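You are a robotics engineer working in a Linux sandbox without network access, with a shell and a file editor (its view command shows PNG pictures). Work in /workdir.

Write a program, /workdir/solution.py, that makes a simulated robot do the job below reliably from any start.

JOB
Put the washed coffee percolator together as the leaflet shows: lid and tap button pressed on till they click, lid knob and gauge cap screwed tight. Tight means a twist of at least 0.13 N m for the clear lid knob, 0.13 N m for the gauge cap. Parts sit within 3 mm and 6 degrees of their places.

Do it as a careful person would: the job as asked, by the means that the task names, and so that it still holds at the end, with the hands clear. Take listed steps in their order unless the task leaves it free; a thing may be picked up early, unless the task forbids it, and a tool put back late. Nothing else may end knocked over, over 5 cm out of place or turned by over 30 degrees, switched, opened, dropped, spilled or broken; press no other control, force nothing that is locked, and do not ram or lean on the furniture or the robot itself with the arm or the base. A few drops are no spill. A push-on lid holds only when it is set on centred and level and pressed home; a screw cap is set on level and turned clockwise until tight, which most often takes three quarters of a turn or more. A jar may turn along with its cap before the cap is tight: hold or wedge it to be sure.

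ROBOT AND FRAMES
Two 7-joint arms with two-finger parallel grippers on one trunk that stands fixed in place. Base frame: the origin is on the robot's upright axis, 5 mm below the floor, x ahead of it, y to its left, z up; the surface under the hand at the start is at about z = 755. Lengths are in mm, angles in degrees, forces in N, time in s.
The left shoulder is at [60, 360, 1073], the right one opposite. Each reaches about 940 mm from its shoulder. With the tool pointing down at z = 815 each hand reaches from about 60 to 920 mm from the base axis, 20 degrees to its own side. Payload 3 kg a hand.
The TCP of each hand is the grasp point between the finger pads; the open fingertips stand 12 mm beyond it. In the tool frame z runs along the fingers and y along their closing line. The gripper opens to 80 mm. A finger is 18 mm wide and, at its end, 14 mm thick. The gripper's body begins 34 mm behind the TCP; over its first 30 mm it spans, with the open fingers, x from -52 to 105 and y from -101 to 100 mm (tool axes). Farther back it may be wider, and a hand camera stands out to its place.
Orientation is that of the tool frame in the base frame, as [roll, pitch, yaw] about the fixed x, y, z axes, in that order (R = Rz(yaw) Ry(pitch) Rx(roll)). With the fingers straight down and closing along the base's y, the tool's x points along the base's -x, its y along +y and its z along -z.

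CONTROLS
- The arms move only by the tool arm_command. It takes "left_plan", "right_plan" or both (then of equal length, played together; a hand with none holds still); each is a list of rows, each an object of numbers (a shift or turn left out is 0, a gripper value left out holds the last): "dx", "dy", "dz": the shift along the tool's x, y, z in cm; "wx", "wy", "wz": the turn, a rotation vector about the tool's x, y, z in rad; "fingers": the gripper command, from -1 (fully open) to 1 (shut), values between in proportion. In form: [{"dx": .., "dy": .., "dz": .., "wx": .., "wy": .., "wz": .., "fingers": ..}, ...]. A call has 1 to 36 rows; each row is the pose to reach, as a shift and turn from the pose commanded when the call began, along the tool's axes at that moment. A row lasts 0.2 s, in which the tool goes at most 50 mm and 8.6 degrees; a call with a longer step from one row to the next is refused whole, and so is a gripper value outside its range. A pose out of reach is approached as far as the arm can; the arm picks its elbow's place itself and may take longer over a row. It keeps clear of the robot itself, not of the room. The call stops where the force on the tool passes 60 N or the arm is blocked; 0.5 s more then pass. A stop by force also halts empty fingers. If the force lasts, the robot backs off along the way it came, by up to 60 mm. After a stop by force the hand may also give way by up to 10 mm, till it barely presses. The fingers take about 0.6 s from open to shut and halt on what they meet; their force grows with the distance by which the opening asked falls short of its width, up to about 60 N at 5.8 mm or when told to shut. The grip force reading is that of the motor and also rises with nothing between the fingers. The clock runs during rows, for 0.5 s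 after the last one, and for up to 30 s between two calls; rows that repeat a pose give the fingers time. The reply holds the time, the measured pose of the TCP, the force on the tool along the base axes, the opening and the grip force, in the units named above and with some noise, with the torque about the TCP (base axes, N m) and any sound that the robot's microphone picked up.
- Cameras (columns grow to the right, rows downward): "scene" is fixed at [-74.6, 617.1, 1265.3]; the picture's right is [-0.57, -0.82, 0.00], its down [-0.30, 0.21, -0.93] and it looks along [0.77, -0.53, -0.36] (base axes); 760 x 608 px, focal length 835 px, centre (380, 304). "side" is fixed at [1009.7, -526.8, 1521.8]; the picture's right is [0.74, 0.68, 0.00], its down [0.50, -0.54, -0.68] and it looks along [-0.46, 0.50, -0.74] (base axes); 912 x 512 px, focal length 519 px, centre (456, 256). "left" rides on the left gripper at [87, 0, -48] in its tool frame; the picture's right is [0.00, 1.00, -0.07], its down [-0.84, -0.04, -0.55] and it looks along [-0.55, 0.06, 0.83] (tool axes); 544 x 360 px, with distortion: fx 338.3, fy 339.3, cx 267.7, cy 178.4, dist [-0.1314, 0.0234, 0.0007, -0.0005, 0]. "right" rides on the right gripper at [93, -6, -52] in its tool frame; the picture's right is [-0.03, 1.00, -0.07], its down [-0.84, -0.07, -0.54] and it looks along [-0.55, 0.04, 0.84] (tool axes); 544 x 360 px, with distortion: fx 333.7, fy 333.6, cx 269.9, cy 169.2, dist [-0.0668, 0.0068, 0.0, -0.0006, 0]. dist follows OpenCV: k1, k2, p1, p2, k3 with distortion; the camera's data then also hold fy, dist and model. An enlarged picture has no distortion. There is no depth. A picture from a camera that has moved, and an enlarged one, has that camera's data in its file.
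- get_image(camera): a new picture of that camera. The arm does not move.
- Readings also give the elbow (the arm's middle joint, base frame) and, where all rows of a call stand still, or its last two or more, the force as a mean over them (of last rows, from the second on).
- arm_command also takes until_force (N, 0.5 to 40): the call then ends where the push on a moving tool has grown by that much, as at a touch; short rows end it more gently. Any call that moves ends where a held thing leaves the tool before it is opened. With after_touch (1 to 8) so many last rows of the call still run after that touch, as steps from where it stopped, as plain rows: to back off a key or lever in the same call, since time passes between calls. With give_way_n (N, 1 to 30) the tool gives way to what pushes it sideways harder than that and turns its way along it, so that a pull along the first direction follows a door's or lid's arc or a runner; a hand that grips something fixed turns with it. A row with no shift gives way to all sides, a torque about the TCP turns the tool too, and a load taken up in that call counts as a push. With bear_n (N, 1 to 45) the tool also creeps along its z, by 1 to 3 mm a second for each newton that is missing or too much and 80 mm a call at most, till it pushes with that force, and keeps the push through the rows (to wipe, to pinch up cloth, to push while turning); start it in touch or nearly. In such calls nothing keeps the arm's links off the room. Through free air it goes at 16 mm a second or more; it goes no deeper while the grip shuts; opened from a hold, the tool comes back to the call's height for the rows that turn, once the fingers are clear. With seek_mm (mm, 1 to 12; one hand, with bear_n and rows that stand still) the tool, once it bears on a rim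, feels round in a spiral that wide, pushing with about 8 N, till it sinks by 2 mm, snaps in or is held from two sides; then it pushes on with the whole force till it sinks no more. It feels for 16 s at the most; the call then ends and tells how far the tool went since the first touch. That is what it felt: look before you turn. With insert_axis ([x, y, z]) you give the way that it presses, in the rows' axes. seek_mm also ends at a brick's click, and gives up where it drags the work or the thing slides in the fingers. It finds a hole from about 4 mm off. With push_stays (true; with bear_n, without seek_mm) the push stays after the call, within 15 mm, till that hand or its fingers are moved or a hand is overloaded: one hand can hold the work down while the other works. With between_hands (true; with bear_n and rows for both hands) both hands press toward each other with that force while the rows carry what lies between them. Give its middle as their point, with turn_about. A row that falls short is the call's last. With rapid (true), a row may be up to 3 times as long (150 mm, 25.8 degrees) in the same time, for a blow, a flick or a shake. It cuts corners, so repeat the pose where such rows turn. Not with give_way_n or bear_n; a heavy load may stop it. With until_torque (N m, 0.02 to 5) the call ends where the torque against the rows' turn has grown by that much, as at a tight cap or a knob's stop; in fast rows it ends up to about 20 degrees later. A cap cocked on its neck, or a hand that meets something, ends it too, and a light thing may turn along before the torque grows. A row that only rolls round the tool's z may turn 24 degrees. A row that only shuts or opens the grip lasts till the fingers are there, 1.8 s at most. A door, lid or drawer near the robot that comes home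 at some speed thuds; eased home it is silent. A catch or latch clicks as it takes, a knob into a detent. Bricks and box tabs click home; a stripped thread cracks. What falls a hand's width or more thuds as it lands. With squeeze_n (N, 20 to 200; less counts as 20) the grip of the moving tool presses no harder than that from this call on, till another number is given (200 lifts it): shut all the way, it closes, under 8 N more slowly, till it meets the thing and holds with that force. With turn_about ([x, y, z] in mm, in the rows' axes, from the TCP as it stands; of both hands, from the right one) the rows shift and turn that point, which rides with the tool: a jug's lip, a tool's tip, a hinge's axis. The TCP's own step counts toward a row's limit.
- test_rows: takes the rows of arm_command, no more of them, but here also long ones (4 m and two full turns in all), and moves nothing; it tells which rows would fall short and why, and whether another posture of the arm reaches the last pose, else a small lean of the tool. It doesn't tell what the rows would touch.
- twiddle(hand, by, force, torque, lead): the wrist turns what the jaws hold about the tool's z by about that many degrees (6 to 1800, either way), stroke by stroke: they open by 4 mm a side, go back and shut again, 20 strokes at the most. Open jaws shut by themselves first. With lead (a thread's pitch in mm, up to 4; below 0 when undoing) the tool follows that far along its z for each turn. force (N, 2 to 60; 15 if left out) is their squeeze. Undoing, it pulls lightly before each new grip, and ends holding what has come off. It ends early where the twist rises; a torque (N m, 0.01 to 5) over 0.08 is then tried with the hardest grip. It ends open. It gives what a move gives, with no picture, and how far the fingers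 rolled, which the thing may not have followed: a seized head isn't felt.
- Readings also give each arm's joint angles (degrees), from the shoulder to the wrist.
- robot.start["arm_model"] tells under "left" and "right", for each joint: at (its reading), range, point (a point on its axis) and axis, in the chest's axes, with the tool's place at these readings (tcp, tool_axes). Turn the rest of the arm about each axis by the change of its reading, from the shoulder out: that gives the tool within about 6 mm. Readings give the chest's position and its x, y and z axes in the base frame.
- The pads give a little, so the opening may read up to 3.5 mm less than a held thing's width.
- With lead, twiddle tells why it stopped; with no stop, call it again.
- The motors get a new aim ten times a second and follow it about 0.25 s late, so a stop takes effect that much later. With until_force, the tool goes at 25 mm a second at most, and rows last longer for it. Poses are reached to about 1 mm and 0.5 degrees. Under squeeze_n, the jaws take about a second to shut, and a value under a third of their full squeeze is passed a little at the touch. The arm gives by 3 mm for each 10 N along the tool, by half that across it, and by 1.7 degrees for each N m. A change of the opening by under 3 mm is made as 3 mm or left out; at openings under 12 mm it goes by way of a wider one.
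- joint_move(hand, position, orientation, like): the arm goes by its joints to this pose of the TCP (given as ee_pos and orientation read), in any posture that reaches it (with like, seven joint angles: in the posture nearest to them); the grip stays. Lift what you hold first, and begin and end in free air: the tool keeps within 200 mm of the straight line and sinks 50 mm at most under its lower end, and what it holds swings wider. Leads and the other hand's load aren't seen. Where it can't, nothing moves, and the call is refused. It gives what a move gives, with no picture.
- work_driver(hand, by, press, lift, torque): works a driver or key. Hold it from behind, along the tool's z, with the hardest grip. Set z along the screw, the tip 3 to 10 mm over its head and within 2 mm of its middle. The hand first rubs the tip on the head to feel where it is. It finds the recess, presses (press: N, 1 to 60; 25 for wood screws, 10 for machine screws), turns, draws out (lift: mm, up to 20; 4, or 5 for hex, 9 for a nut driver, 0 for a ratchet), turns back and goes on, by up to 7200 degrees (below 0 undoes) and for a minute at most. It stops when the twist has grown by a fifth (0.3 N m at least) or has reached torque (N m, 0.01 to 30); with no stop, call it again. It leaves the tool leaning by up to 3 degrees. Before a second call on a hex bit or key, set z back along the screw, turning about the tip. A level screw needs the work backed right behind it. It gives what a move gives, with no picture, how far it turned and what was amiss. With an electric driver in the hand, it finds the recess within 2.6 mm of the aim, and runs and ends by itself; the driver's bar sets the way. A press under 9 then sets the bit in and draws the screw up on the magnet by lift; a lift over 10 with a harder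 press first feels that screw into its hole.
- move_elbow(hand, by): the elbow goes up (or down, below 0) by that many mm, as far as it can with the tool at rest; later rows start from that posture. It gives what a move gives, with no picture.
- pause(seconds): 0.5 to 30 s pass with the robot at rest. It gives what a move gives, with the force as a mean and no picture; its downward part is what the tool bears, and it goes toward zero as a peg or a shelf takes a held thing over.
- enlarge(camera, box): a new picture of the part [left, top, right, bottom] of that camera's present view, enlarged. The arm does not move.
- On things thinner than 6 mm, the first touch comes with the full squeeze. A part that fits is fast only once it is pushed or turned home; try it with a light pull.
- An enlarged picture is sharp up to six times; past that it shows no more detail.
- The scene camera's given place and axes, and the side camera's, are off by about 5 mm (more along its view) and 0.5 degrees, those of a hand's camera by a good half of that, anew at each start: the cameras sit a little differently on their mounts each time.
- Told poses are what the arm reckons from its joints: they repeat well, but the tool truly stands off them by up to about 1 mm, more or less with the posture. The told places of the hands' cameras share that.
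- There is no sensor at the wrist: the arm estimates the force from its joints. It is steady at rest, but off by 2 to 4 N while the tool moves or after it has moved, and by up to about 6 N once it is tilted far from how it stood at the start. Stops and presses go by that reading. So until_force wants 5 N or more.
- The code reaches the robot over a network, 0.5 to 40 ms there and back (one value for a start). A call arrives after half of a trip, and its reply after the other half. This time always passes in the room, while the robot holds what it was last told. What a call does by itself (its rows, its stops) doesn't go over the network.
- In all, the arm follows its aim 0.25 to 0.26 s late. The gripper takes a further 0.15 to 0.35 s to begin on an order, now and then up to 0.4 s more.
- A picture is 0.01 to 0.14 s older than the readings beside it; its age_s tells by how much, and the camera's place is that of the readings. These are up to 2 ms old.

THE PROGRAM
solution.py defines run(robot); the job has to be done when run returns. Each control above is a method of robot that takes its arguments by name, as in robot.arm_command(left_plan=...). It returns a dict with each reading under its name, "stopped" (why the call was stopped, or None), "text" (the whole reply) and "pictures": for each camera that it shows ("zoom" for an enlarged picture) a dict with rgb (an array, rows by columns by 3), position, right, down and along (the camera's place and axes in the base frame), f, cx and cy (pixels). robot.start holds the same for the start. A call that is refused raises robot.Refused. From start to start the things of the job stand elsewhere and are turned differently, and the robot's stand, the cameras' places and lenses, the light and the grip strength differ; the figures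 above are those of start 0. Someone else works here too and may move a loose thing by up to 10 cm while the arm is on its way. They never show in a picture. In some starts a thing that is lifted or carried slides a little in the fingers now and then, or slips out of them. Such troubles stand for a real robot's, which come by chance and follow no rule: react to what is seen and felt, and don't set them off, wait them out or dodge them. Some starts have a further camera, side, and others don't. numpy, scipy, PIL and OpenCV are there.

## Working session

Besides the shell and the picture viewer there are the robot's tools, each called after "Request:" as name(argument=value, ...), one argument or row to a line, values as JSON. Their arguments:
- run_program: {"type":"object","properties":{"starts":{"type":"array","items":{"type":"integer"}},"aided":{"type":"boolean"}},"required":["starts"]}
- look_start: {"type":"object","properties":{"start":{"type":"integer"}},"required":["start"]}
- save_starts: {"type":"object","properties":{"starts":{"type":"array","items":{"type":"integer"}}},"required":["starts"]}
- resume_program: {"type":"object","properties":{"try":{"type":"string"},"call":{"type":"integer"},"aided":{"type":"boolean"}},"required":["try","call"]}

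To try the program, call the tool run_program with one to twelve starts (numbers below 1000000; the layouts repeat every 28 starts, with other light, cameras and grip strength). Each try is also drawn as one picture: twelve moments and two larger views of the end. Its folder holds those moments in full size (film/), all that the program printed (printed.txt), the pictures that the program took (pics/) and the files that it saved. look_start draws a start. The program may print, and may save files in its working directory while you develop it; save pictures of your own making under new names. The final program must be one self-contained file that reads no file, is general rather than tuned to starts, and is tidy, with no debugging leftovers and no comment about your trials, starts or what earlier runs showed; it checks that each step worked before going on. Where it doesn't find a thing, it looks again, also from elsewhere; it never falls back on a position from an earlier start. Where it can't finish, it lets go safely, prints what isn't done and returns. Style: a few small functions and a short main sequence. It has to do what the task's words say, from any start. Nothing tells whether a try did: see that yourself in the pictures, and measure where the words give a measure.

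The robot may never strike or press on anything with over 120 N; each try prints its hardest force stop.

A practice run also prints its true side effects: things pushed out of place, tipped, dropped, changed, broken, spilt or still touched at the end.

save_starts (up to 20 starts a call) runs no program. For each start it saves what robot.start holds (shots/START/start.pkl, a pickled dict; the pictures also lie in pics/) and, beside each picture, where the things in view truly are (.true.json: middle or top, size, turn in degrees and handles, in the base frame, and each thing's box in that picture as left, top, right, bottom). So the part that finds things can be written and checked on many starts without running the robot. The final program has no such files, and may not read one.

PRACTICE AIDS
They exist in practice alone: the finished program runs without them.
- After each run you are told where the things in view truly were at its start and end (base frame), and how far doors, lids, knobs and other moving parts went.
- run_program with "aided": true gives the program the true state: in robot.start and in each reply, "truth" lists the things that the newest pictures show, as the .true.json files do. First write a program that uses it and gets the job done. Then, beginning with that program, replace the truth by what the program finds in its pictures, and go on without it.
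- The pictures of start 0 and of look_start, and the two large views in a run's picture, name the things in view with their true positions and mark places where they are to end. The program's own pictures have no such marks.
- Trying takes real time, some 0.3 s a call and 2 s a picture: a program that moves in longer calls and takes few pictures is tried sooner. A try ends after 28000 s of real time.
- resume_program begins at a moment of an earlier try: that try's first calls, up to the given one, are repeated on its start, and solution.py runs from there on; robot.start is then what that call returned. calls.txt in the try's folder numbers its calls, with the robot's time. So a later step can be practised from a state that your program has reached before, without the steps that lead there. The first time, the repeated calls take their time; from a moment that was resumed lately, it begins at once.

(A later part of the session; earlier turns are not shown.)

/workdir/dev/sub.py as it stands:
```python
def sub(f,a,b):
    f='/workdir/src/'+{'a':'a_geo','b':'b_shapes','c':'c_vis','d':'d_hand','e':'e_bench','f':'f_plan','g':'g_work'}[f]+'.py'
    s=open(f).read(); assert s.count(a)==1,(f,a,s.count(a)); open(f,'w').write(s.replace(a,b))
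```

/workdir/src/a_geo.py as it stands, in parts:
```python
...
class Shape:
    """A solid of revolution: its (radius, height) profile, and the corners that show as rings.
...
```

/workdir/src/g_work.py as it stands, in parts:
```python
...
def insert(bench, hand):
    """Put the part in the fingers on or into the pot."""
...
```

```bash
cd /workdir && cat src/f_plan.py
```

```text
# ------------------------------------------------------------------ planning

# Opposite corners of boxes in the left tool's frame: the gripper's body, camera, neck and plug, and a finger with
# the way that it shuts. FOREARM: the middles of balls that cover it, along it and inward from the wrist.
GRIPPER = np.array([[(-52, -101, -100), (32, 101, -34)], [(32, -30, -100), (106, 30, -48)],
                    [(-50, -50, -300), (50, 50, -100)], [(0, 0, -145), (75, 75, -105)]])
FINGER = np.array([[(-9.5, -6, -4), (9.5, 14, 12)], [(-10, 0, -34), (10, 22, -4)]])
FOREARM = np.array([(0, 0), (0, 70), (-100, 55), (-200, 20)])
SLOPES = np.array([(0, 0, 1), (-.25, 0, 1), (-.6, 0, 1), (0, .3, 1), (0, -.3, 1)])
PLAY, HOVER, CAREFUL = 14, 30, 15

# way: the tool's poses at the work, straight above it, and in free air. A risk under 1 is small.
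Plan = namedtuple("Plan", "risk hand way")


def droop(lean):
    """How far below the grasp point the leaning fingertips reach."""
    return 12 * np.cos(np.radians(lean)) + 9.5 * abs(np.sin(np.radians(lean)))


def around(pose, held):
    """Tool poses all round a part's axis, with the part at pose and, in the tool's frame, at held."""
    return [pose @ frame(axes=turn(angle * UP)) @ inv(held) for angle in range(0, 360, 15)]


def grasps(bench, part, pose, lean, over=1.5):
    """Tool poses for taking a part that stands, lies or is upside down, with the fingertips so far over the ground."""
    shape = part.shape
    if 45 < tilt(pose) < 135:
        point = apply(pose, max(shape.height - 14, .6 * shape.height) * UP)
        point[2] = max(point[2] - 9, apply(pose, shape.cloud)[:, 2].min() + over) + droop(lean)
        return [frame(point, attitude(bearing(pose[:3, 2]) + flip, lean)) for flip in (0, 180)]
    if tilt(pose) > 90:
        pose = flipped(shape, pose)
    height = max(part.grip * bench.scale, droop(lean) + over)
    return around(pose, inv(frame(height * UP, attitude(180, lean))) @ frame(axes=bench.scale * np.eye(3)))


def strain(hand, pose):
    """How near a tool pose comes to the arm's limits; about 1 at them."""
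    yaw, lean, roll = hand.angles(pose)
    wound, crossed = (yaw - hand.easy_yaw(pose)) / 145, min(pose[1, 3] * hand.sign, 0) / 250
    along, stretch = hand.forearm(pose)[1], hand.stretch(pose)
    hinge = np.cross(along, pose[:3, 2])
    bent = norm(hinge) + hinge @ unit(np.cross(UP, along))
    return (np.exp(np.minimum([(stretch - 10) / 6, -(stretch + 470) / 15, (.5 - bent) / .08], 16)).sum() + crossed ** 2
            + wound ** 10 + .1 * wound ** 2 + (lean / 50) ** 2 + (lean / 72) ** 12 + (roll / 30) ** 2)


def clearance(hand, tool, lifts, points, opening):
    """For each lift of the tool, the gap between the gripper and the nearest of the points."""
    finger = FINGER + opening / 2 * Y
    boxes = np.float32(np.vstack([GRIPPER * [1, hand.sign, 1], finger, finger * [1, -1, 1]]))
    middles = np.float32((tool[:3, 3] + lifts) @ tool[:3, :3])[:, None] + boxes.mean(1)
    x, y, z = (abs(row - middles[..., k, None]) - np.ptp(boxes, axis=1)[:, k, None] / 2
               for k, row in enumerate(np.float32(tool[:3, :3].T @ points.T)))
    return np.maximum(np.maximum(x, y), z).min((1, 2), initial=99)


def arm_clearance(hand, tool, lifts, points):
    """The least gap between the forearm and the points, over these lifts of the tool."""
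    wrist, along = hand.forearm(tool)
    balls = wrist + FOREARM @ [along, hand.sign * unit(np.cross(tool[:3, 2], along))]
    return cdist((balls + lifts[:, None]).reshape(-1, 3), points).min(initial=999) - 62


def danger(*gaps):
    """The risk of passing things by these gaps."""
    overlaps = np.negative(gaps).clip(None, 20)
    return (np.exp(overlaps / 4) + overlaps.clip(0)).sum()


def plan(bench, hand, tools, opening, load=None, rise=HOVER):
    """The safest of these tool poses, with a way from it straight up by rise and then on into free air.

    load is the shape and pose of a part that is in the fingers on that way.
    """
    shape, pose = load or (None, None)
    points = bench.obstacles(but=shape)
    points = points[norm((points - tools[0][:3, 3])[:, :2], axis=1) < 300]
    summit, best = np.vstack(bench.percolator())[:, 2].max(), Plan(np.inf, hand, [])
    for least, tool in sorted(((strain(hand, tool), tool) for tool in tools), key=first):
        if least >= best.risk:
            break
        belly = tool[2, 3] + (GRIPPER * tool[2, :3]).min(1).sum(1).min()
        lowest = min(belly - 25, tool[2, 3] - 37, apply(pose, shape.cloud)[:, 2].min() if load else np.inf)
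        below = danger(belly - bench.pot[2, 3] - 3, *clearance(hand, tool, CENTRE[None], points, opening))
        for slope in SLOPES:
            if least + below + .1 * norm(slope[:2]) >= best.risk:
                continue
            lifts = rise * UP + np.linspace(0, max(summit + 25 - lowest - rise, 2) * slope, 7)
            way = [tool, shifted(tool, lifts[0]), shifted(tool, lifts[-1])]
            gaps = [clearance(hand, tool, lifts, points, opening).min(),
                    arm_clearance(hand, tool, np.vstack([CENTRE, lifts[:3]]), points)]
            if load:
                x, y, z = (apply(inv(pose), points - lifts[:, None]) - shape.middle).T
                gaps.append(np.maximum(np.hypot(x, y) - shape.radius, abs(z) - shape.height / 2).min())
            risk = max(least, strain(hand, way[2])) + below + danger(*gaps) + .1 * norm(slope[:2])
            best = min(best, Plan(risk, hand, way), key=first)
    return best


def plan_insertion(bench, hand, load):
    """The way down to where a held part rests on the pot, or as far as the gripper has room."""
    part, held, _ = load
    pose, lifts = bench.place(part, part.rest - 3), grid([0], [0], np.arange(max(part.mouth - part.rest - 2, 1)))
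    clear = clearance(hand, pose @ inv(held), lifts, apply(bench.place(part, 0), part.mark.cloud), part.width + PLAY)
    short = lifts[np.flatnonzero(clear < (6 if part.mark is RIM else 1)).max(initial=0)]
    pose = shifted(pose, short)
    rise = bench.place(part, part.mouth + 15)[2, 3] - pose[2, 3]
    return plan(bench, hand, around(pose, held), part.width + PLAY, (part.shape, pose), rise)


def plan_setting_down(bench, hand, load, elsewhere=True):
    """The way down to a free place on a tray.

    A part that lies is turned so that it is easy to take next time; one that is upside down is laid on its side.
    """
    part, held, taken = load
    yaw, lean, _ = hand.angles(taken @ inv(held))
    shares = grid(*[np.linspace(.15, .85, 22)] * 2)
    spots = np.vstack([a + shares @ [b - a, d - a] for a, b, _, d in bench.trays])
    spots[:, 2] = bench.ground(spots)
    room = KDTree(bench.obstacles(but=part.shape)[:, :2]).query(spots[:, :2])[0]
    if elsewhere:
        room = np.minimum(room, part.shape.radius + norm(spots - taken[:3, 3], axis=1) / 3)
    plans = []
    for spot in spots[peaks(room - 50 * ((spots[:, 1] - bench.pot[1, 3]) * hand.sign < 0), spots, 4, 50)]:
        if tilt(taken) < 45:
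            pose = frame(spot, bench.pot[:3, :3])
            tools = around(pose, held)
        else:
            axes = attitude(yaw, lean + 70 * (tilt(taken) > 135))
            axes = turn((hand.easy_yaw(frame(spot)) - 95 * hand.sign - bearing(axes @ held[:3, 2])) * UP) @ axes
            cloud = apply(frame(axes=axes) @ held, part.shape.cloud)
            tools = [frame(spot - [*cloud.mean(0)[:2], cloud[:, 2].min()], axes)]
            pose = tools[0] @ held
        plans.append(plan(bench, hand, tools, part.width + PLAY, (part.shape, pose), 20))
    return min(plans, key=first)


def plan_pick(bench, part, plan_next):
    """The hand and the grasp that are safest both for picking a part and for what follows.

    A small part that stands by a tray's rim may also be taken by its upper half.
    """
    pose, picks, plans = bench.loose[part.shape], [], []
    leans = (0, 12, 23, 29, 35) if tilt(pose) < 45 else (-45, -37, -25, 0, 24) if tilt(pose) < 135 else [-45]
    styles = [(lean, 1.5) for lean in leans]
    if tilt(pose) < 45 and 18 < part.shape.height < 30:
        styles += [(0, 10.5), (12, 10.5), (23, 10.5)]
    for hand, (lean, over) in product(bench.hands, styles):
        tools = grasps(bench, part, pose, lean, over)
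        for group in [tools] if len(tools) > 2 else zip(tools):
            risk, _, way = plan(bench, hand, group, part.width + PLAY, (part.shape, pose))
            picks.append(Plan(risk + (over > 5), hand, way))
    for risk, hand, way in sorted(picks, key=first):
        if not plans or risk < min(map(first, plans)):
            plans.append(Plan(risk + plan_next(bench, hand, Load(part, inv(way[0]) @ pose, pose)).risk, hand, way))
    return min(plans, key=first)


def plan_slide(bench, part):
    """The way for shut fingers onto a part's top, and the short shift that gives the part most room."""
    pose, others = bench.loose[part.shape], KDTree(bench.obstacles(but=part.shape))
    plans = [plan(bench, hand, grasps(bench, part, pose, lean, part.shape.height + 1), 0, (part.shape, pose))
             for hand, lean in product(bench.hands, (0, 12, 23))]
    shifts = [25 * heading(angle) for angle in range(0, 360, 15)]
    return min(plans, key=first), max(shifts, key=lambda shift: others.query(pose[:3, 3] + shift)[0])


def pot_shifts(bench):
    """The shifts after which the pot stands clear of all else, between the trays."""
    others, skin = KDTree(bench.surroundings()), np.vstack(bench.percolator())[::3]
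    shifts = [length * heading(angle) for length in (35, 65, 95, 125) for angle in range(0, 360, 15)]
    return [shift for shift in shifts if bench.inset(bench.pot[:3, 3] + shift) > 70
            and all(others.query(skin + share * shift, distance_upper_bound=11)[0].min() > 10 for share in (1, .6))]
```

```bash
cd /workdir && cat src/g_work.py
```

```text
# ------------------------------------------------------------------ handling

def close_up(hand, shape, pose):
    return hand.look(apply(pose, shape.middle), max(55, shape.radius + 20))


def take_hold(bench, hand, way, part, pose, ground):
    """Come down on a part, looking for it on the way, and grip it."""
    hand.open(part.width + PLAY)
    bench.enter(hand, way)
    climb, views = (way[2] - way[1])[:3, 3], []
    for height in 130, 0:
        hand.move(shifted(way[1], climb * min(1, height / climb[2])), step=CAREFUL)
        views.append(close_up(hand, part.shape, pose))
    seen, found = fit_resting(views, part.shape, pose, 3, ground)
    need(found.mean() > .33 and found[-1] > .28, f"the {part.name} is not where it was seen")
    tool = seen @ inv(pose) @ way[0]
    hand.move(shifted(tool, (HOVER - 3) * UP))
    bench.snags.append(apply(tool, 7 * UP + np.outer([-1, 1], (part.width / 2 + PLAY) * Y)))
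    hand.reach(tool, part.name)
    bench.snags.clear()
    hand.shut(45 if tilt(pose) < 45 else 60)
    need(abs(hand.width + 1.5 - part.width) < 5, f"the fingers missed the {part.name}")
    held = inv(hand.pose) @ seen
    return Load(part, shifted(held, -held[1, 3] * Y), seen)


def see_load(bench, hand):
    """See with both cameras whether the part has slid in the fingers."""
    part, held, _ = hand.load
    need(hand.width > part.width - 7, f"the {part.name} slipped out")
    views = [close_up(either, part.shape, hand.pose @ held) for either in (hand, bench.other(hand))]
    swung = [hand.pose @ frame(axes=turn(angle * Y)) @ held for angle in (0, -5, 5, -10, 10)]
    fits = [fit(views, part.shape, swung[0], [.4, .2, .3, .2, .3], about=hand.pose),
            *[fit(views, part.shape, start, [2.5, .3, 3, .5, 1.5], about=hand.pose) for start in swung]]
    pose, found = fits[np.argmax([found.mean() + .06 * (k == 0) for k, (_, found) in enumerate(fits)])]
    need(found.max() > .25, f"the {part.name} has shifted in the fingers")
    hand.load = hand.load._replace(held=inv(hand.pose) @ pose)


def see_site(bench, hand):
    """Where exactly the part in the fingers is to go. What it hides, the other hand's camera must see in place."""
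    part, held, _ = hand.load
    site = bench.place(part, 0)
    for either in hand, bench.other(hand):
        view = close_up(either, part.mark, site)
        view.cover(apply(hand.pose @ held, part.shape.cloud))
        hand.mask_fingers(view)
        seen, found = fit([view], part.mark, site, [1.5, 1.5, 0])
        if found[0] > .25:
            return (seen if either is hand else site)[:3, 3] * [1, 1, 0]
    raise Trouble(f"the place for the {part.name} does not show")


def pick(bench, part, planned):
    """Take a loose part and lift it into free air."""
    (risk, hand, way), pose = planned, bench.loose[part.shape]
    need(risk < 20, f"the {part.name} cannot be reached safely")
    hand.load = take_hold(bench, hand, way, part, pose, bench.ground(pose[:3, 3]))
    del bench.loose[part.shape]
    hand.move(shifted(hand.pose, 20 * UP), step=10)
    hand.leave()
    return hand


def upright_at(hand, base):
    """The tool pose at which the part in the fingers stands upright on the point base."""
    pose = hand.pose @ hand.load.held
    return frame(base, between(pose[:3, 2], UP)) @ frame(-pose[:3, 3]) @ hand.pose


def release(hand):
    hand.load = None
    if hand.width > .5:
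        hand.open(hand.width + 12)
    hand.leave()


def set_down(bench, hand, elsewhere):
    """Put the part in the fingers on a tray."""
    way = plan_setting_down(bench, hand, hand.load, elsewhere).way
    bench.enter(hand, way)
    hand.move(way[1], step=CAREFUL)
    hand.feel(shifted(way[0], -2 * UP))
    bench.loose[hand.load.part.shape] = way[0] @ hand.load.held
    release(hand)


def insert(bench, hand):
    """Put the part in the fingers on or into the pot."""
    part, way = hand.load.part, plan_insertion(bench, hand, hand.load).way
    end = (way[0] @ hand.load.held)[2, 3]
    onlooker, target = bench.other(hand), apply(way[1] @ hand.load.held, part.shape.middle)
    bench.enter(hand, way)
    with suppress(Trouble):
        onlooker.move(onlooker.aimed(target, np.clip(165 - target[0] / 6, 60, 90), 42, 400))
    bench.brought, hand.sounds, onlooker.sounds = part, [], []
    for nudge in 0, 0, 1.5, -1.5:
        hand.move(way[1], step=CAREFUL)
        see_load(bench, hand)
        aim = see_site(bench, hand) + nudge * heading(hand.angles(hand.pose)[0])
        hand.settle(upright_at(hand, aim + bench.place(part, part.mouth + 5)[2, 3] * UP))
        goal = upright_at(hand, aim + end * UP)
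        hand.feel(shifted(goal, max(0, way[0][2, 3] - 3 - goal[2, 3]) * UP))
        if (hand.pose @ hand.load.held)[2, 3] < end + 6:
            return release(hand)
    raise Trouble(f"the {part.name} does not go on")


def carry_pot(bench, angle, shift):
    """Lift the open pot a little by its rim, turn and shift it, and set it down.

    Its far side stays on the table, so that side has to trail.
    """
    path = [shifted(bench.pot @ frame(axes=turn(share * angle * UP)), share * shift) @ inv(bench.pot)
            for share in np.linspace(0, 1, 16)]
    plans = []
    for hand, side, lean in product(bench.hands, (-1, 1), (0, 20)):
        held = inv(frame(apply(bench.pot, 204 * UP) + 66.6 * bench.scale * side * Y, attitude(0, lean))) @ bench.pot
        tools = [(max(strain(hand, step @ tool) for step in path[::5]), tool) for tool in around(bench.pot, held)
                 if (tool - bench.pot)[:3, 3] @ shift >= 45 * norm(shift)]
        for risk, tool in sorted(tools, key=first)[:4]:
            start, end = (plan(bench, hand, [step @ tool], 24) for step in (path[0], shifted(path[-1], -shift)))
            plans.append((risk + start.risk + end.risk, hand, start.way, end.way))
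    _, hand, way, way_back = min(plans, key=first)
    hand.open(24)
    bench.enter(hand, way)
    hand.reach(way[0], "pot's rim")
    hand.shut(60)
    hand.way = [shifted(pose, shift) for pose in way_back]
    hand.move(*[shifted(step @ way[0], 8 * UP) for step in path])
    hand.feel(path[-1] @ way[0])
    bench.pot = path[-1] @ bench.pot
    release(hand)
    check_pot(bench)


def face_pot(bench):
    """Turn the open pot, in short arcs, till its tap faces the robot, and keep the tap over the table."""
    for _ in range(5 * (bench.top is RIM)):
        off, tap = wrap(180 - bearing(bench.pot[:3, 0])), apply(bench.pot, AT_TAP)
        if abs(off) > 30:
            carry_pot(bench, np.clip(off, -85, 85), CENTRE)
        elif bench.inset(tap) < -10:
            shifts = [shift for shift in pot_shifts(bench) if bench.inset(tap + shift) > 0]
            if shifts:
                carry_pot(bench, 0, min(shifts, key=lambda shift: norm(shift) + abs(shift[1])))


def move_aside(bench, part):
    set_down(bench, pick(bench, part, plan_pick(bench, part, plan_setting_down)), elsewhere=True)


def slide(bench, part, planned, shift):
    """Slide a low part along, with the shut fingers on its top."""
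    _, hand, way = planned
    hand.shut(40)
    bench.enter(hand, way)
    hand.move(way[1], step=CAREFUL)
    hand.feel(way[0])
    hand.bear(8, shift)
    bench.loose[part.shape], bench.snags = shifted(bench.loose[part.shape], shift), []
    hand.leave()


def remedies(bench, part):
    """What would make a part easier to take, each with the risk that remains: to move it, a neighbour or the pot."""
    pose = bench.loose[part.shape]

    def risk(**changes):
        trial = copy(bench)
        vars(trial).update(changes)
        return plan_pick(trial, part, plan_insertion if tilt(pose) < 45 else plan_setting_down).risk + 1

    if tilt(pose) > 45:
        yield risk(), partial(move_aside, bench, part)
    elif part.shape is COLLAR:
        planned, shift = plan_slide(bench, part)
        there = {**bench.loose, COLLAR: shifted(pose, shift)}
        yield risk(loose=there, snags=[]) + planned.risk / 2, partial(slide, bench, part, planned, shift)
    for other in PARTS:
        if other.shape in bench.loose and 0 < norm((bench.loose[other.shape] - pose)[:3, 3]) < 180:
            rest = {shape: at for shape, at in bench.loose.items() if shape is not other.shape}
            yield (risk(loose=rest) + plan_pick(bench, other, plan_setting_down).risk + 1,
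                   partial(move_aside, bench, other))
    shifts = np.array(pot_shifts(bench) * (bench.top is RIM))
    if len(shifts):
        for shift in shifts[peaks(norm((bench.pot - pose)[:3, 3] + shifts, axis=1), shifts, 5, 55)]:
            yield risk(pot=shifted(bench.pot, shift)) + 2.5, partial(carry_pot, bench, 0, shift)


def fetch(bench, part):
    """Bring a loose part to its place, making room first where that helps."""
    for rounds_left in range(4, -1, -1):
        planned = plan_pick(bench, part, plan_insertion)
        options = list(remedies(bench, part)) if planned.risk > 4 and rounds_left else []
        if not options or min(map(first, options)) > planned.risk:
            break
        min(options, key=first)[1]()
    insert(bench, pick(bench, part, planned))


# ------------------------------------------------------------------ fastening

TIGHT = .13


def hold_lid(bench, hand):
    """Bear on the lid with shut fingers, from the hand's side, so that it cannot turn with the knob."""
    point = apply(bench.pot, 220 * UP) + 58 * bench.scale * heading(105 * hand.sign)
    way = plan(bench, hand, [frame(point, attitude(-75 * hand.sign, 66))], 0).way
    hand.shut(40)
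    bench.enter(hand, way)
    hand.reach(shifted(way[0], 8 * UP), "lid")
    need(hand.feel(shifted(way[0], -8 * UP)), "the lid is not felt in its place")
    hand.bear(25, push_stays=True)


def hold_handle(bench, hand):
    """Hold the pot by the handle on the hand's side, so that it cannot turn or tip."""
    point = apply(bench.pot, 92 * heading(-HANDLE * hand.sign) + 177 * UP)
    tools = [frame(point, attitude(bearing(bench.pot[:3, 3] - point), lean)) for lean in (52, 60)]
    way = plan(bench, hand, tools, 74).way
    hand.open(74)
    bench.enter(hand, way)
    hand.move(way[1], step=CAREFUL)
    hand.reach(way[0], "pot's handle")
    hand.shut(45)
    need(hand.width > 40, "the fingers missed the pot's handle")


def screw(hand, stroke):
    """Turn what the fingers hold, stroke by stroke, till it bears well over the twist asked.

    A stroke that is stopped springs back, so the last bit is turned in small steps, whose twists are measured.
    """
    idle, start = [hand.torque], hand.angles(hand.pose)[0]
    for _ in range(1800 // stroke):
        stopped = hand.twist(stroke, 15, stroke * .007, until_torque=.35)
        idle.append(hand.torque)
        twists = []
        while stopped and (len(twists) < 5 or len(twists) < 8 and sum(twists[-3:]) > 3 * TIGHT):
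            hand.twist(4, 5)
            twists.append(hand.torque - np.median(idle))
            if sum(twists[-3:]) > 7 * TIGHT:
                return
        hand.open(hand.width + 11)
        hand.twist(hand.angles(hand.pose)[0] - start, 22)
        idle.append(hand.torque)
        hand.shut(45)
    raise Trouble("the thread does not get tight")


def fasten(bench, part):
    """Press or screw home a part that has been set on, while the other hand steadies the pot."""
    pose, stroke, plans = bench.place(part, part.rest), {KNOB: 90, CAP: 56}.get(part.shape, 0), []
    for hand in bench.hands[part.shape is CAP:]:
        tools = [tool for lean in (0, 23, 34) for tool in grasps(bench, part, pose, lean)]
        if stroke:
            yaw = -105 * hand.sign if part.shape is KNOB else bearing((bench.pot - pose)[:3, 3])
            tools = [frame(tools[0][:3, 3], attitude(yaw + stroke / 2))]
        plans.append(plan(bench, hand, tools, part.width + PLAY))
    _, hand, way = min(plans, key=first)
    helper = bench.other(hand)
    if part.shape is not LID:
        (hold_lid if part.shape is KNOB else hold_handle)(bench, helper)
    bench.brought = None
    bench.brought = take_hold(bench, hand, way, part, pose, pose[2, 3]).part
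    if stroke:
        screw(hand, stroke)
    else:
        hand.bear(45)
    release(hand)
    bench.park(but=helper)
    release(helper)
    need(stroke or re.search("snap|click", " ".join(hand.sounds + helper.sounds)), f"the {part.name} did not click")


# ------------------------------------------------------------------ the job

def shows_at(bench, part, height):
    """Whether a part is seen in its place at that height, by one hand's camera or else the other's."""
    pose = bench.place(part, height)
    middle = apply(pose, part.shape.middle)
    for hand in sorted(bench.hands, key=lambda hand: norm(hand.at - middle)):
        bench.park(but=hand)
        hand.move(hand.aimed(middle, 30, *((-10, 250) if part.mark is RIM else (5, 450 - height))))
        seen, found = fit([close_up(hand, part.shape, pose)], part.shape, pose, [1, 1, 2])
        if found[0] > .3 and norm(seen[:3, 3] - pose[:3, 3]) < 5:
            return True
    return False


def mount(bench, part, attempt):
    """One attempt at a step of the leaflet."""
    check_pot(bench)
    perhaps_there = bench.brought is part or attempt % 3 == 2
    if not (perhaps_there and any(shows_at(bench, part, height) for height in {part.rest, part.seat})):
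        if attempt or part.shape not in bench.loose:
            survey(bench, part)
        need(part.shape in bench.loose, f"the {part.name} is not to be seen")
        face_pot(bench)
        fetch(bench, part)
    if part.fastened:
        check_pot(bench)
        fasten(bench, part)
        check_pot(bench)
    need(shows_at(bench, part, part.seat), f"the {part.name} does not show in its place")
    bench.fitted.append(part)


def size_up(bench, _attempt):
    views = find_pot(bench) + calibrate(bench)
    find_front(bench, views)
    find_leaflet(bench, views)
    bench.middle = bench.pot[:3, 3]


def let_go(bench):
    """Put down what the hands carry, and take them off the work, the upper one first."""
    for hand in sorted(bench.hands, key=lambda hand: -hand.at[2]):
        with suppress(Trouble):
            if hand.load and hand.width > 4:
                hand.leave()
                set_down(bench, hand, elsewhere=False)
        with suppress(Trouble):
            release(hand)
            bench.park(but=bench.other(hand))
        hand.unwind(bench.parked(hand))


def persist(bench, step, *arguments):
    """Do a step, and after trouble let go and try again. Tells whether it worked."""
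    for attempt in range(8):
        try:
            step(bench, *arguments, attempt)
            return True
        except Trouble as trouble:
            print(f"Trouble: {trouble}")
            let_go(bench)
    return False


def run(robot):
    bench = Bench(robot)
    if persist(bench, size_up) and all(persist(bench, mount, part) for part in PARTS):
        print("The percolator is put together.")
    else:
        print("Not done:", ", ".join(part.name for part in PARTS[len(bench.fitted):]))
    let_go(bench)
```

```bash
cd /workdir && cat dev/dbg2.py dev/lg.sh dev/mk.sh dev/sub.py dev/t10.py dev/rs.sh dev/res.py dev/fv.py; ls runs | tail -20
```

```text
# ---------------- dev instrumentation
import pickle, time, sys, traceback
np.set_printoptions(precision=2, suppress=True, linewidth=200)
MAXA=4; TRUTH={}; ST=dict(n=0,t=0,k=0,bench=None); LOG=open('log.txt','w'); FITS=open('fits.pkl','wb')
NM={LID:'percolator lid',STEM:'pump stem',BASKET:'coffee basket',SPREADER:'spreader plate',TUBE:'gauge tube',BUTTON:'tap button',KNOB:'clear lid knob',COLLAR:'brass collar',CAP:'gauge cap',SPRING:'basket spring'}
SN={v:k for k,v in list(globals().items()) if isinstance(v,Shape)}
def log(*a): print('#%d t%.0f'%(ST['n'],ST['t']),*a,file=LOG,flush=True)
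def tr(shape):
    t=TRUTH.get(NM.get(shape)); return '' if not t else 'true %s tilt %s z%s yaw %s'%(t['centre'],t.get('tilt'),t.get('foot_top_z'),t.get('yaw'))
class Spy:
    def __init__(s,robot):
        s.robot=robot; s.start=robot.start; s.Refused=robot.Refused; s.see(robot.start)
    def see(s,r):
        ST['t']=r.get('t',ST['t'])
        for t in r.get('truth') or []: TRUTH[t['name']]=t
    def __getattr__(s,name):
        def call(**k):
            r=getattr(s.robot,name)(**k); ST['n']+=1; s.see(r)
            if name=='arm_command':
                side='left' if 'left_plan' in k else 'right'; o={a:b for a,b in k.items() if 'plan' not in a and a!='insert_axis'}
                ex=[l[:130] for l in r['text'].split('\n') if not l.startswith(('left_','right_','chest','t:','stops so')) and 'joints allow' not in l and 'hardest press' not in l]
                if o or ex or set(k[side+'_plan'][0])=={'wz','dz'} and len(k[side+'_plan'])==1: log('  ',side,o,np.array(r[side+'_ee_pos']),'yaw %.0f'%wrap(r[side+'_orientation'][2]-180),'F',r[side+'_force'],'Tz',r[side+'_ft_torque'][2],'w',r[side+'_gripper_width'],ex or '')
                if 'heard' in r['text'] and 'keys' not in ST: ST['keys']=1; log([(a,b) for a,b in r.items() if not a.startswith(('left','right','truth','text','chest'))])
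            return r
        return call
def pack(v): return dict(rgb=cv2.imencode('.png',v.rgb)[1],f=v.f,centre=v.centre,camera=v.camera,open=cv2.imencode('.png',v.open)[1],side=v.hand.side)
_fit=fit
def fit(views,shape,pose,freedom,about=None):
    p,f=_fit(views,shape,pose,freedom,about); who=sys._getframe(1).f_code.co_name
    if who in('<listcomp>','<dictcomp>','fit_resting'): who=sys._getframe(2).f_code.co_name
    if who=='see_load': ST.setdefault('fs',[]).append(f)
    if who not in('search',):
        A=np.eye(3) if about is None else about[:3,:3]
        if who!='see_load' or ST.get('last')!=ST['n']:
            ST['last']=ST['n']; pickle.dump((ST['n'],who,SN[shape],[pack(v) for v in views],pose,freedom,about,p,f),FITS); FITS.flush()
            log(' fit',who,SN[shape],f,'d',(apply(p,shape.middle)-apply(pose,shape.middle))@A,'at',apply(p,shape.middle).round(1),'tilt %.1f'%tilt(p),tr(shape))
    return p,f
def spy(name,after):
    f=globals()[name]
    def g(*a,**k):
        r=f(*a,**k); after(r,*a); return r
    globals()[name]=g
def showplan(tag):
    def a(r,*_):
        if sys._getframe(2).f_code.co_name not in('plan_pick','risk','remedies'): log(' ',tag,r.hand.side,'risk %.2f'%r.risk,r.way[0][:3,3],r.hand.angles(r.way[0]),'up',(r.way[2]-r.way[0])[:3,3].round())
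    return a
for n in('plan_pick','plan_insertion','plan_setting_down'): spy(n,showplan(n))
spy('search',lambda r,b,st,sh,ti: log(' search',SN[sh],'%.2f'%r[0],*([apply(r[1],sh.middle).round(),'tilt %.0f'%tilt(r[1])] if r[1] is not None else []),tr(sh)))
spy('carry_pot',lambda r,b,a,s: log(' carried pot',a,s))
spy('see_load',lambda r,b,h: log(' load',h.load[1][:3,3],'swing %.1f'%np.degrees(np.arctan2(h.load[1][0,2],-h.load[1][2,2])),'at',apply(h.pose@h.load[1],h.load[0].shape.middle).round(1),'H',np.array(ST['fs'][-6:]).mean(1)))
spy('slide',lambda r,*a: log(' slid',a[3],tr(COLLAR)))
def potlog(r,b,*_):
    t=TRUTH.get('coffee percolator'); log(' pot',b.pot[:3,3],'S %.3f face %.1f'%(b.scale,bearing(b.pot[:3,0])),*(['true',(np.array(t['centre'])-25.4*b.scale*heading(t['yaw']-90))[:2],t['foot_top_z'][0],wrap(t['yaw']-90)] if t else []))
spy('check_pot',potlog)
_rem=remedies
def remedies(b,p):
    r=list(_rem(b,p)); log(' remedies',[('%.1f'%min(k,99),f.func.__name__[:5],f.args[1].name[-6:] if f.args[1] else f.args[2][:2].round()) for k,f in r]); return r
_mount=mount
def mount(b,part,again):
    if again>=MAXA: raise SystemExit("too many attempts")
    log('==',part.name,'again' if again else '')
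    pickle.dump(dict(pot=b.pot,leaflet=b.leaflet[[0,1,2,-1,-2,len(b.leaflet)//2]],trays=b.trays,fitted=len(b.fitted),loose={SN[k]:v for k,v in b.loose.items()},surveys=b.surveys,hands=[(h.mount,h.bias) for h in b.hands]),open('state%d.pkl'%ST['n'],'wb'))
    try: _mount(b,part,again)
    except Trouble as e: log('!! TROUBLE',e,'@',[f.name for f in traceback.extract_tb(e.__traceback__)][2:],tr(part.shape)); raise
    log(' done',tr(part.shape))
_run=run
def run(robot):
    t0=time.process_time()
    try: _run(Spy(robot))
    except SystemExit as e: print(e)
    print('t',ST['t'],'calls',ST['n'],'cpu %.0f'%(time.process_time()-t0))
#!/bin/bash
# lg.sh run from to : compact log between call numbers
awk -v a=${2:-0} -v b=${3:-99999} '{n=substr($1,2)+0} n>=a&&n<=b' /workdir/runs/$1/log.txt | grep -v -e "\['hardest press[^,]*,[^,]*$" -e 'fit check_pot' -e " pot \[" | sed -e "s/ t[0-9]* */ /; s/\.0\([],]\)/\1/g; s/[{}',]//g; s/  */ /g; s/\[ /[/g; s/ \]/]/g; s/ yaw [-0-9.]*$//; s/stopped in row \([0-9]*\) ([a-z]* hand): the \(force\|torque\).*/STOP \2]/; s/until_//" | cut -c1-${W:-190}
#!/bin/bash
cd /workdir; cat src/[a-z]_*.py "$@" > solution.py; python3 -m pyflakes solution.py 2>/dev/null; python3 -c "
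import os;os.chdir('/tmp');exec(open('/workdir/solution.py').read())"; wc -l solution.py
def sub(f,a,b):
    f='/workdir/src/'+{'a':'a_geo','b':'b_shapes','c':'c_vis','d':'d_hand','e':'e_bench','f':'f_plan','g':'g_work'}[f]+'.py'
    s=open(f).read(); assert s.count(a)==1,(f,a,s.count(a)); open(f,'w').write(s.replace(a,b))
# planner on true layouts
import sys,glob,pickle,time; sys.path.insert(0,'dev')
for f in sorted(glob.glob('src/[a-z]_*.py')): exec(open(f).read())
from truth import truth
NM={LID:'lid',STEM:'stem',BASKET:'basket',SPREADER:'spreader',TUBE:'tube',BUTTON:'button',KNOB:'knob',COLLAR:'collar',CAP:'cap',SPRING:'spring'}
class Rb: pass
def bench_of(s):
    T=truth(s); r=Rb(); r.start=pickle.load(open(f'shots/{s}/start.pkl','rb')); b=Bench(r); S=T['S']
    b.pot=frame(T['axis'],S*turn(UP*(T['face'] if abs(wrap(T['face']-180))<30 else 180))); z=T['axis'][2]
    if 'leaflet' in T: t=T['leaflet']; n=heading(t['yaw']+90); c=np.array(t['centre'])-77.5*n; c[2]=z+151; b.leaflet=apply(frame(c,turn(UP*(t['yaw']+90))),LEAFLET)
    else: b.leaflet=LEAFLET+T['axis']+[180,0,151]
    b.trays=[np.r_[t['centre'][:2],z+14]+np.array([(1,1,0),(1,-1,0),(-1,-1,0),(-1,1,0)])*np.array(t['size'])/2@turn(-UP*t['yaw']) for t in T['trays'].values()]
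    b.loose={k:frame([*T[n]['centre'][:2],T[n]['centre'][2]-S*k.height/2],S*np.eye(3)) for k,n in NM.items() if n in T and T[n]['tilt']<30}
    return b
if __name__=='__main__':
  rng=np.random.default_rng(int(sys.argv[1])); mode=sys.argv[2]
  for s in map(int,sys.argv[3:]):
    b=bench_of(s)
    if len(b.trays)<2: continue
    o=['tap %.0f'%b.inset(apply(b.pot,AT_TAP))]; t0=time.time()
    for part in PARTS:
        if part.shape in b.loose and (mode=='0' or int(mode) in part.tilts):
            pose=b.loose[part.shape]
            if mode!='0':
                ax=b.scale*turn(rng.uniform(0,360)*UP)@turn((part.tilts[0] if mode=='90' else 180)*Y)
                pose=b.loose[part.shape]=frame(pose[:3,3]-ax@part.shape.middle*[1,1,0]-(part.shape.cloud@ax[2]).min()*UP,ax)
            p=plan_pick(b,part,plan_insertion); held=inv(p.way[0])@pose; q=plan_insertion(b,p.hand,Load(part,held,pose))
            o.append('%s%s%.0f %.1f/%.1f +%.0f'%(NM[part.shape][:4]+':' if mode!='0' else '',p.hand.side[0],p.hand.angles(p.way[0])[1],min(99,p.risk-q.risk),min(99,q.risk),(q.way[0]@held-b.place(part,part.rest-3))[2,3]))
            if p.risk>4:
                k,f=min(remedies(b,part),key=first,default=(99,None)); o[-1]+=' ->%.1f %s %s'%(k,f.func.__name__[:5],f.args[1].name[-6:] if f.args[1] else f.args[2][:2].round()) if f else ' none'
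        b.loose.pop(part.shape,None); b.fitted.append(part); b.top=COVER if len(b.fitted)>5 else RIM
    print('%2d'%s,'|'.join(o),'%.0fs'%(time.time()-t0),flush=True)
#!/bin/bash
# rs.sh statefile [script]: build a solution that resumes with that state
cd /workdir; python3 -c "print('STATE=',repr(open('$1','rb').read()))" > /tmp/state.py
cat > /tmp/cont.py <<'F'
def run(robot):
    b=rebuild(Spy(robot),STATE); print(all(persist(b,mount,p) for p in PARTS[len(b.fitted):])); b.park()
F
dev/mk.sh dev/dbg2.py dev/res.py /tmp/state.py ${2:-/tmp/cont.py}

# ---------------- resume support
def rebuild(robot,state):
    r=robot.pause(seconds=.5)
    pics={s:robot.get_image(camera=s)['pictures'][s] for s in('left','right')}
    robot.start=dict(r,pictures=pics,arm_model={'left':{'point':[[60,360,0]]},'right':{'point':[[60,-360,0]]}})
    robot.start.setdefault('chest position',[0,0,1073])
    b=Bench(robot); d=pickle.loads(state); b.pot=d['pot']; b.trays=d['trays']; b.fitted=PARTS[:d['fitted']]; b.surveys=d['surveys']
    b.loose={globals()[k]:v for k,v in d['loose'].items()}; b.top=COVER if d['fitted']>5 else RIM
    L=d['leaflet']; ax=turn(wrap(bearing(L[3]-L[0])-bearing(LEAFLET[-1]-LEAFLET[0]))*UP); b.leaflet=(LEAFLET-LEAFLET[0])@ax.T+L[0]
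    for h,(m,bias) in zip(b.hands,d['hands']): h.mount,h.bias=m,bias; h.note(h.reply)
    return b
"""fv.py RUN n [n...] -> /tmp/fv.png : draw logged fits"""
import sys,pickle,glob
exec(''.join(open(f).read() for f in sorted(glob.glob('/workdir/src/[a-z]_*.py'))))
np.set_printoptions(precision=2, suppress=True, linewidth=200)
class H: mount=np.eye(4); bias=np.zeros(3)
def unpack(d):
    g=inv(d['camera']); v=View(dict(rgb=cv2.imdecode(d['rgb'],1),f=d['f'],cx=d['centre'][0]+.5,cy=d['centre'][1]+.5,position=g[:3,3],right=g[:3,0],down=g[:3,1],along=g[:3,2]),H)
    v.open=cv2.imdecode(d['open'],0); v.side=d['side']; return v
def fits(run):
    f=open('/workdir/runs/%s/fits.pkl'%run,'rb')
    while True:
        try: yield pickle.load(f)
        except Exception: return
def draw(v,shape,pose,size=500,crop=True,dots=True):
    p=v.camera@pose; px=v.trace(v.outline(shape,p,7),p)[0]
    c=(px.max(0)+px.min(0))/2; h=(px.max(0)-px.min(0)).max()*.62+10
    if not crop or h>v.size[0]/2: c=v.size/2; h=v.size[0]/2
    k=size/2/h; M=np.array([[k,0,size/2-k*c[0]],[0,k,size*.4-k*c[1]]])
    im=cv2.warpAffine(v.rgb,M,(size,int(size*.8)),flags=cv2.INTER_CUBIC)
    if dots:
        for q in px: cv2.circle(im,tuple(np.int32((M@[*q,1])*16)),14,(255,0,0),-1,cv2.LINE_AA,4)
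    return im
def sheet(ims,cols,out='/tmp/fv.png'):
    while len(ims)%cols: ims.append(ims[0]*0)
    cv2.imwrite(out,np.vstack([np.hstack(ims[i:i+cols]) for i in range(0,len(ims),cols)])[...,::-1])
if __name__=='__main__':
    ims=[]; jobs=[]
    for a in sys.argv[1:]:
        if '_' in a: jobs.append((a,[]))
        else: jobs[-1][1].append(a)
    for run,ns in jobs:
        for n,who,sn,vs,pose,fr,ab,p,f in fits(run):
            if str(n) in ns or str(n)+sn in ns:
                for d,ff in zip(vs,f):
                    im=draw(unpack(d),globals()[sn],p); cv2.putText(im,'%s %d %s %s %.2f'%(run[9:],n,who,sn,ff),(4,14),0,.5,(255,255,0),1); ims.append(im)
    sheet(ims,min(len(ims),3 if len(ims)!=4 else 2))
016_start0
016_start2
016_start21
017_start0
018_start0
019_start0
019_start2
019_start20
019_start24
020_start2
021_start2
022_start2
023_start2
024_start0
024_start12
024_start20
024_start24
024_start25
024_start6
025_start24
```

```bash
cd /workdir && python3 - <<'E'
import sys; sys.path.insert(0,'dev')
from sub import sub
sub('b',"SPRING = Shape([(6.8, 0), (8.5, 0), (8.5, 18.6), (6.8, 18.2)], [1, 2, 3])","SPRING = Shape([(0, 0), (8.5, 0), (8.5, 18.6), (0, 18.6)], [1, 2])")
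sub('c',"> .87 * found.mean()","> .82 * found.mean()")
E
dev/mk.sh dev/dbg2.py; rm -rf /tmp/src_026; cp -r src /tmp/src_026; grep -n "==" runs/024_start24/log.txt | cut -c1-60
```

```text
1383 solution.py
2:#30 t39 == pump stem 
38:#101 t166 == basket spring 
56:#133 t211 == brass collar 
89:#180 t286 == coffee basket 
107:#210 t330 == spreader plate 
125:#242 t376 == lid 
143:#273 t426 == lid again
183:#362 t553 == lid knob 
238:#463 t716 == gauge tube 
256:#495 t765 == gauge cap 
322:#624 t942 == tap button 
```

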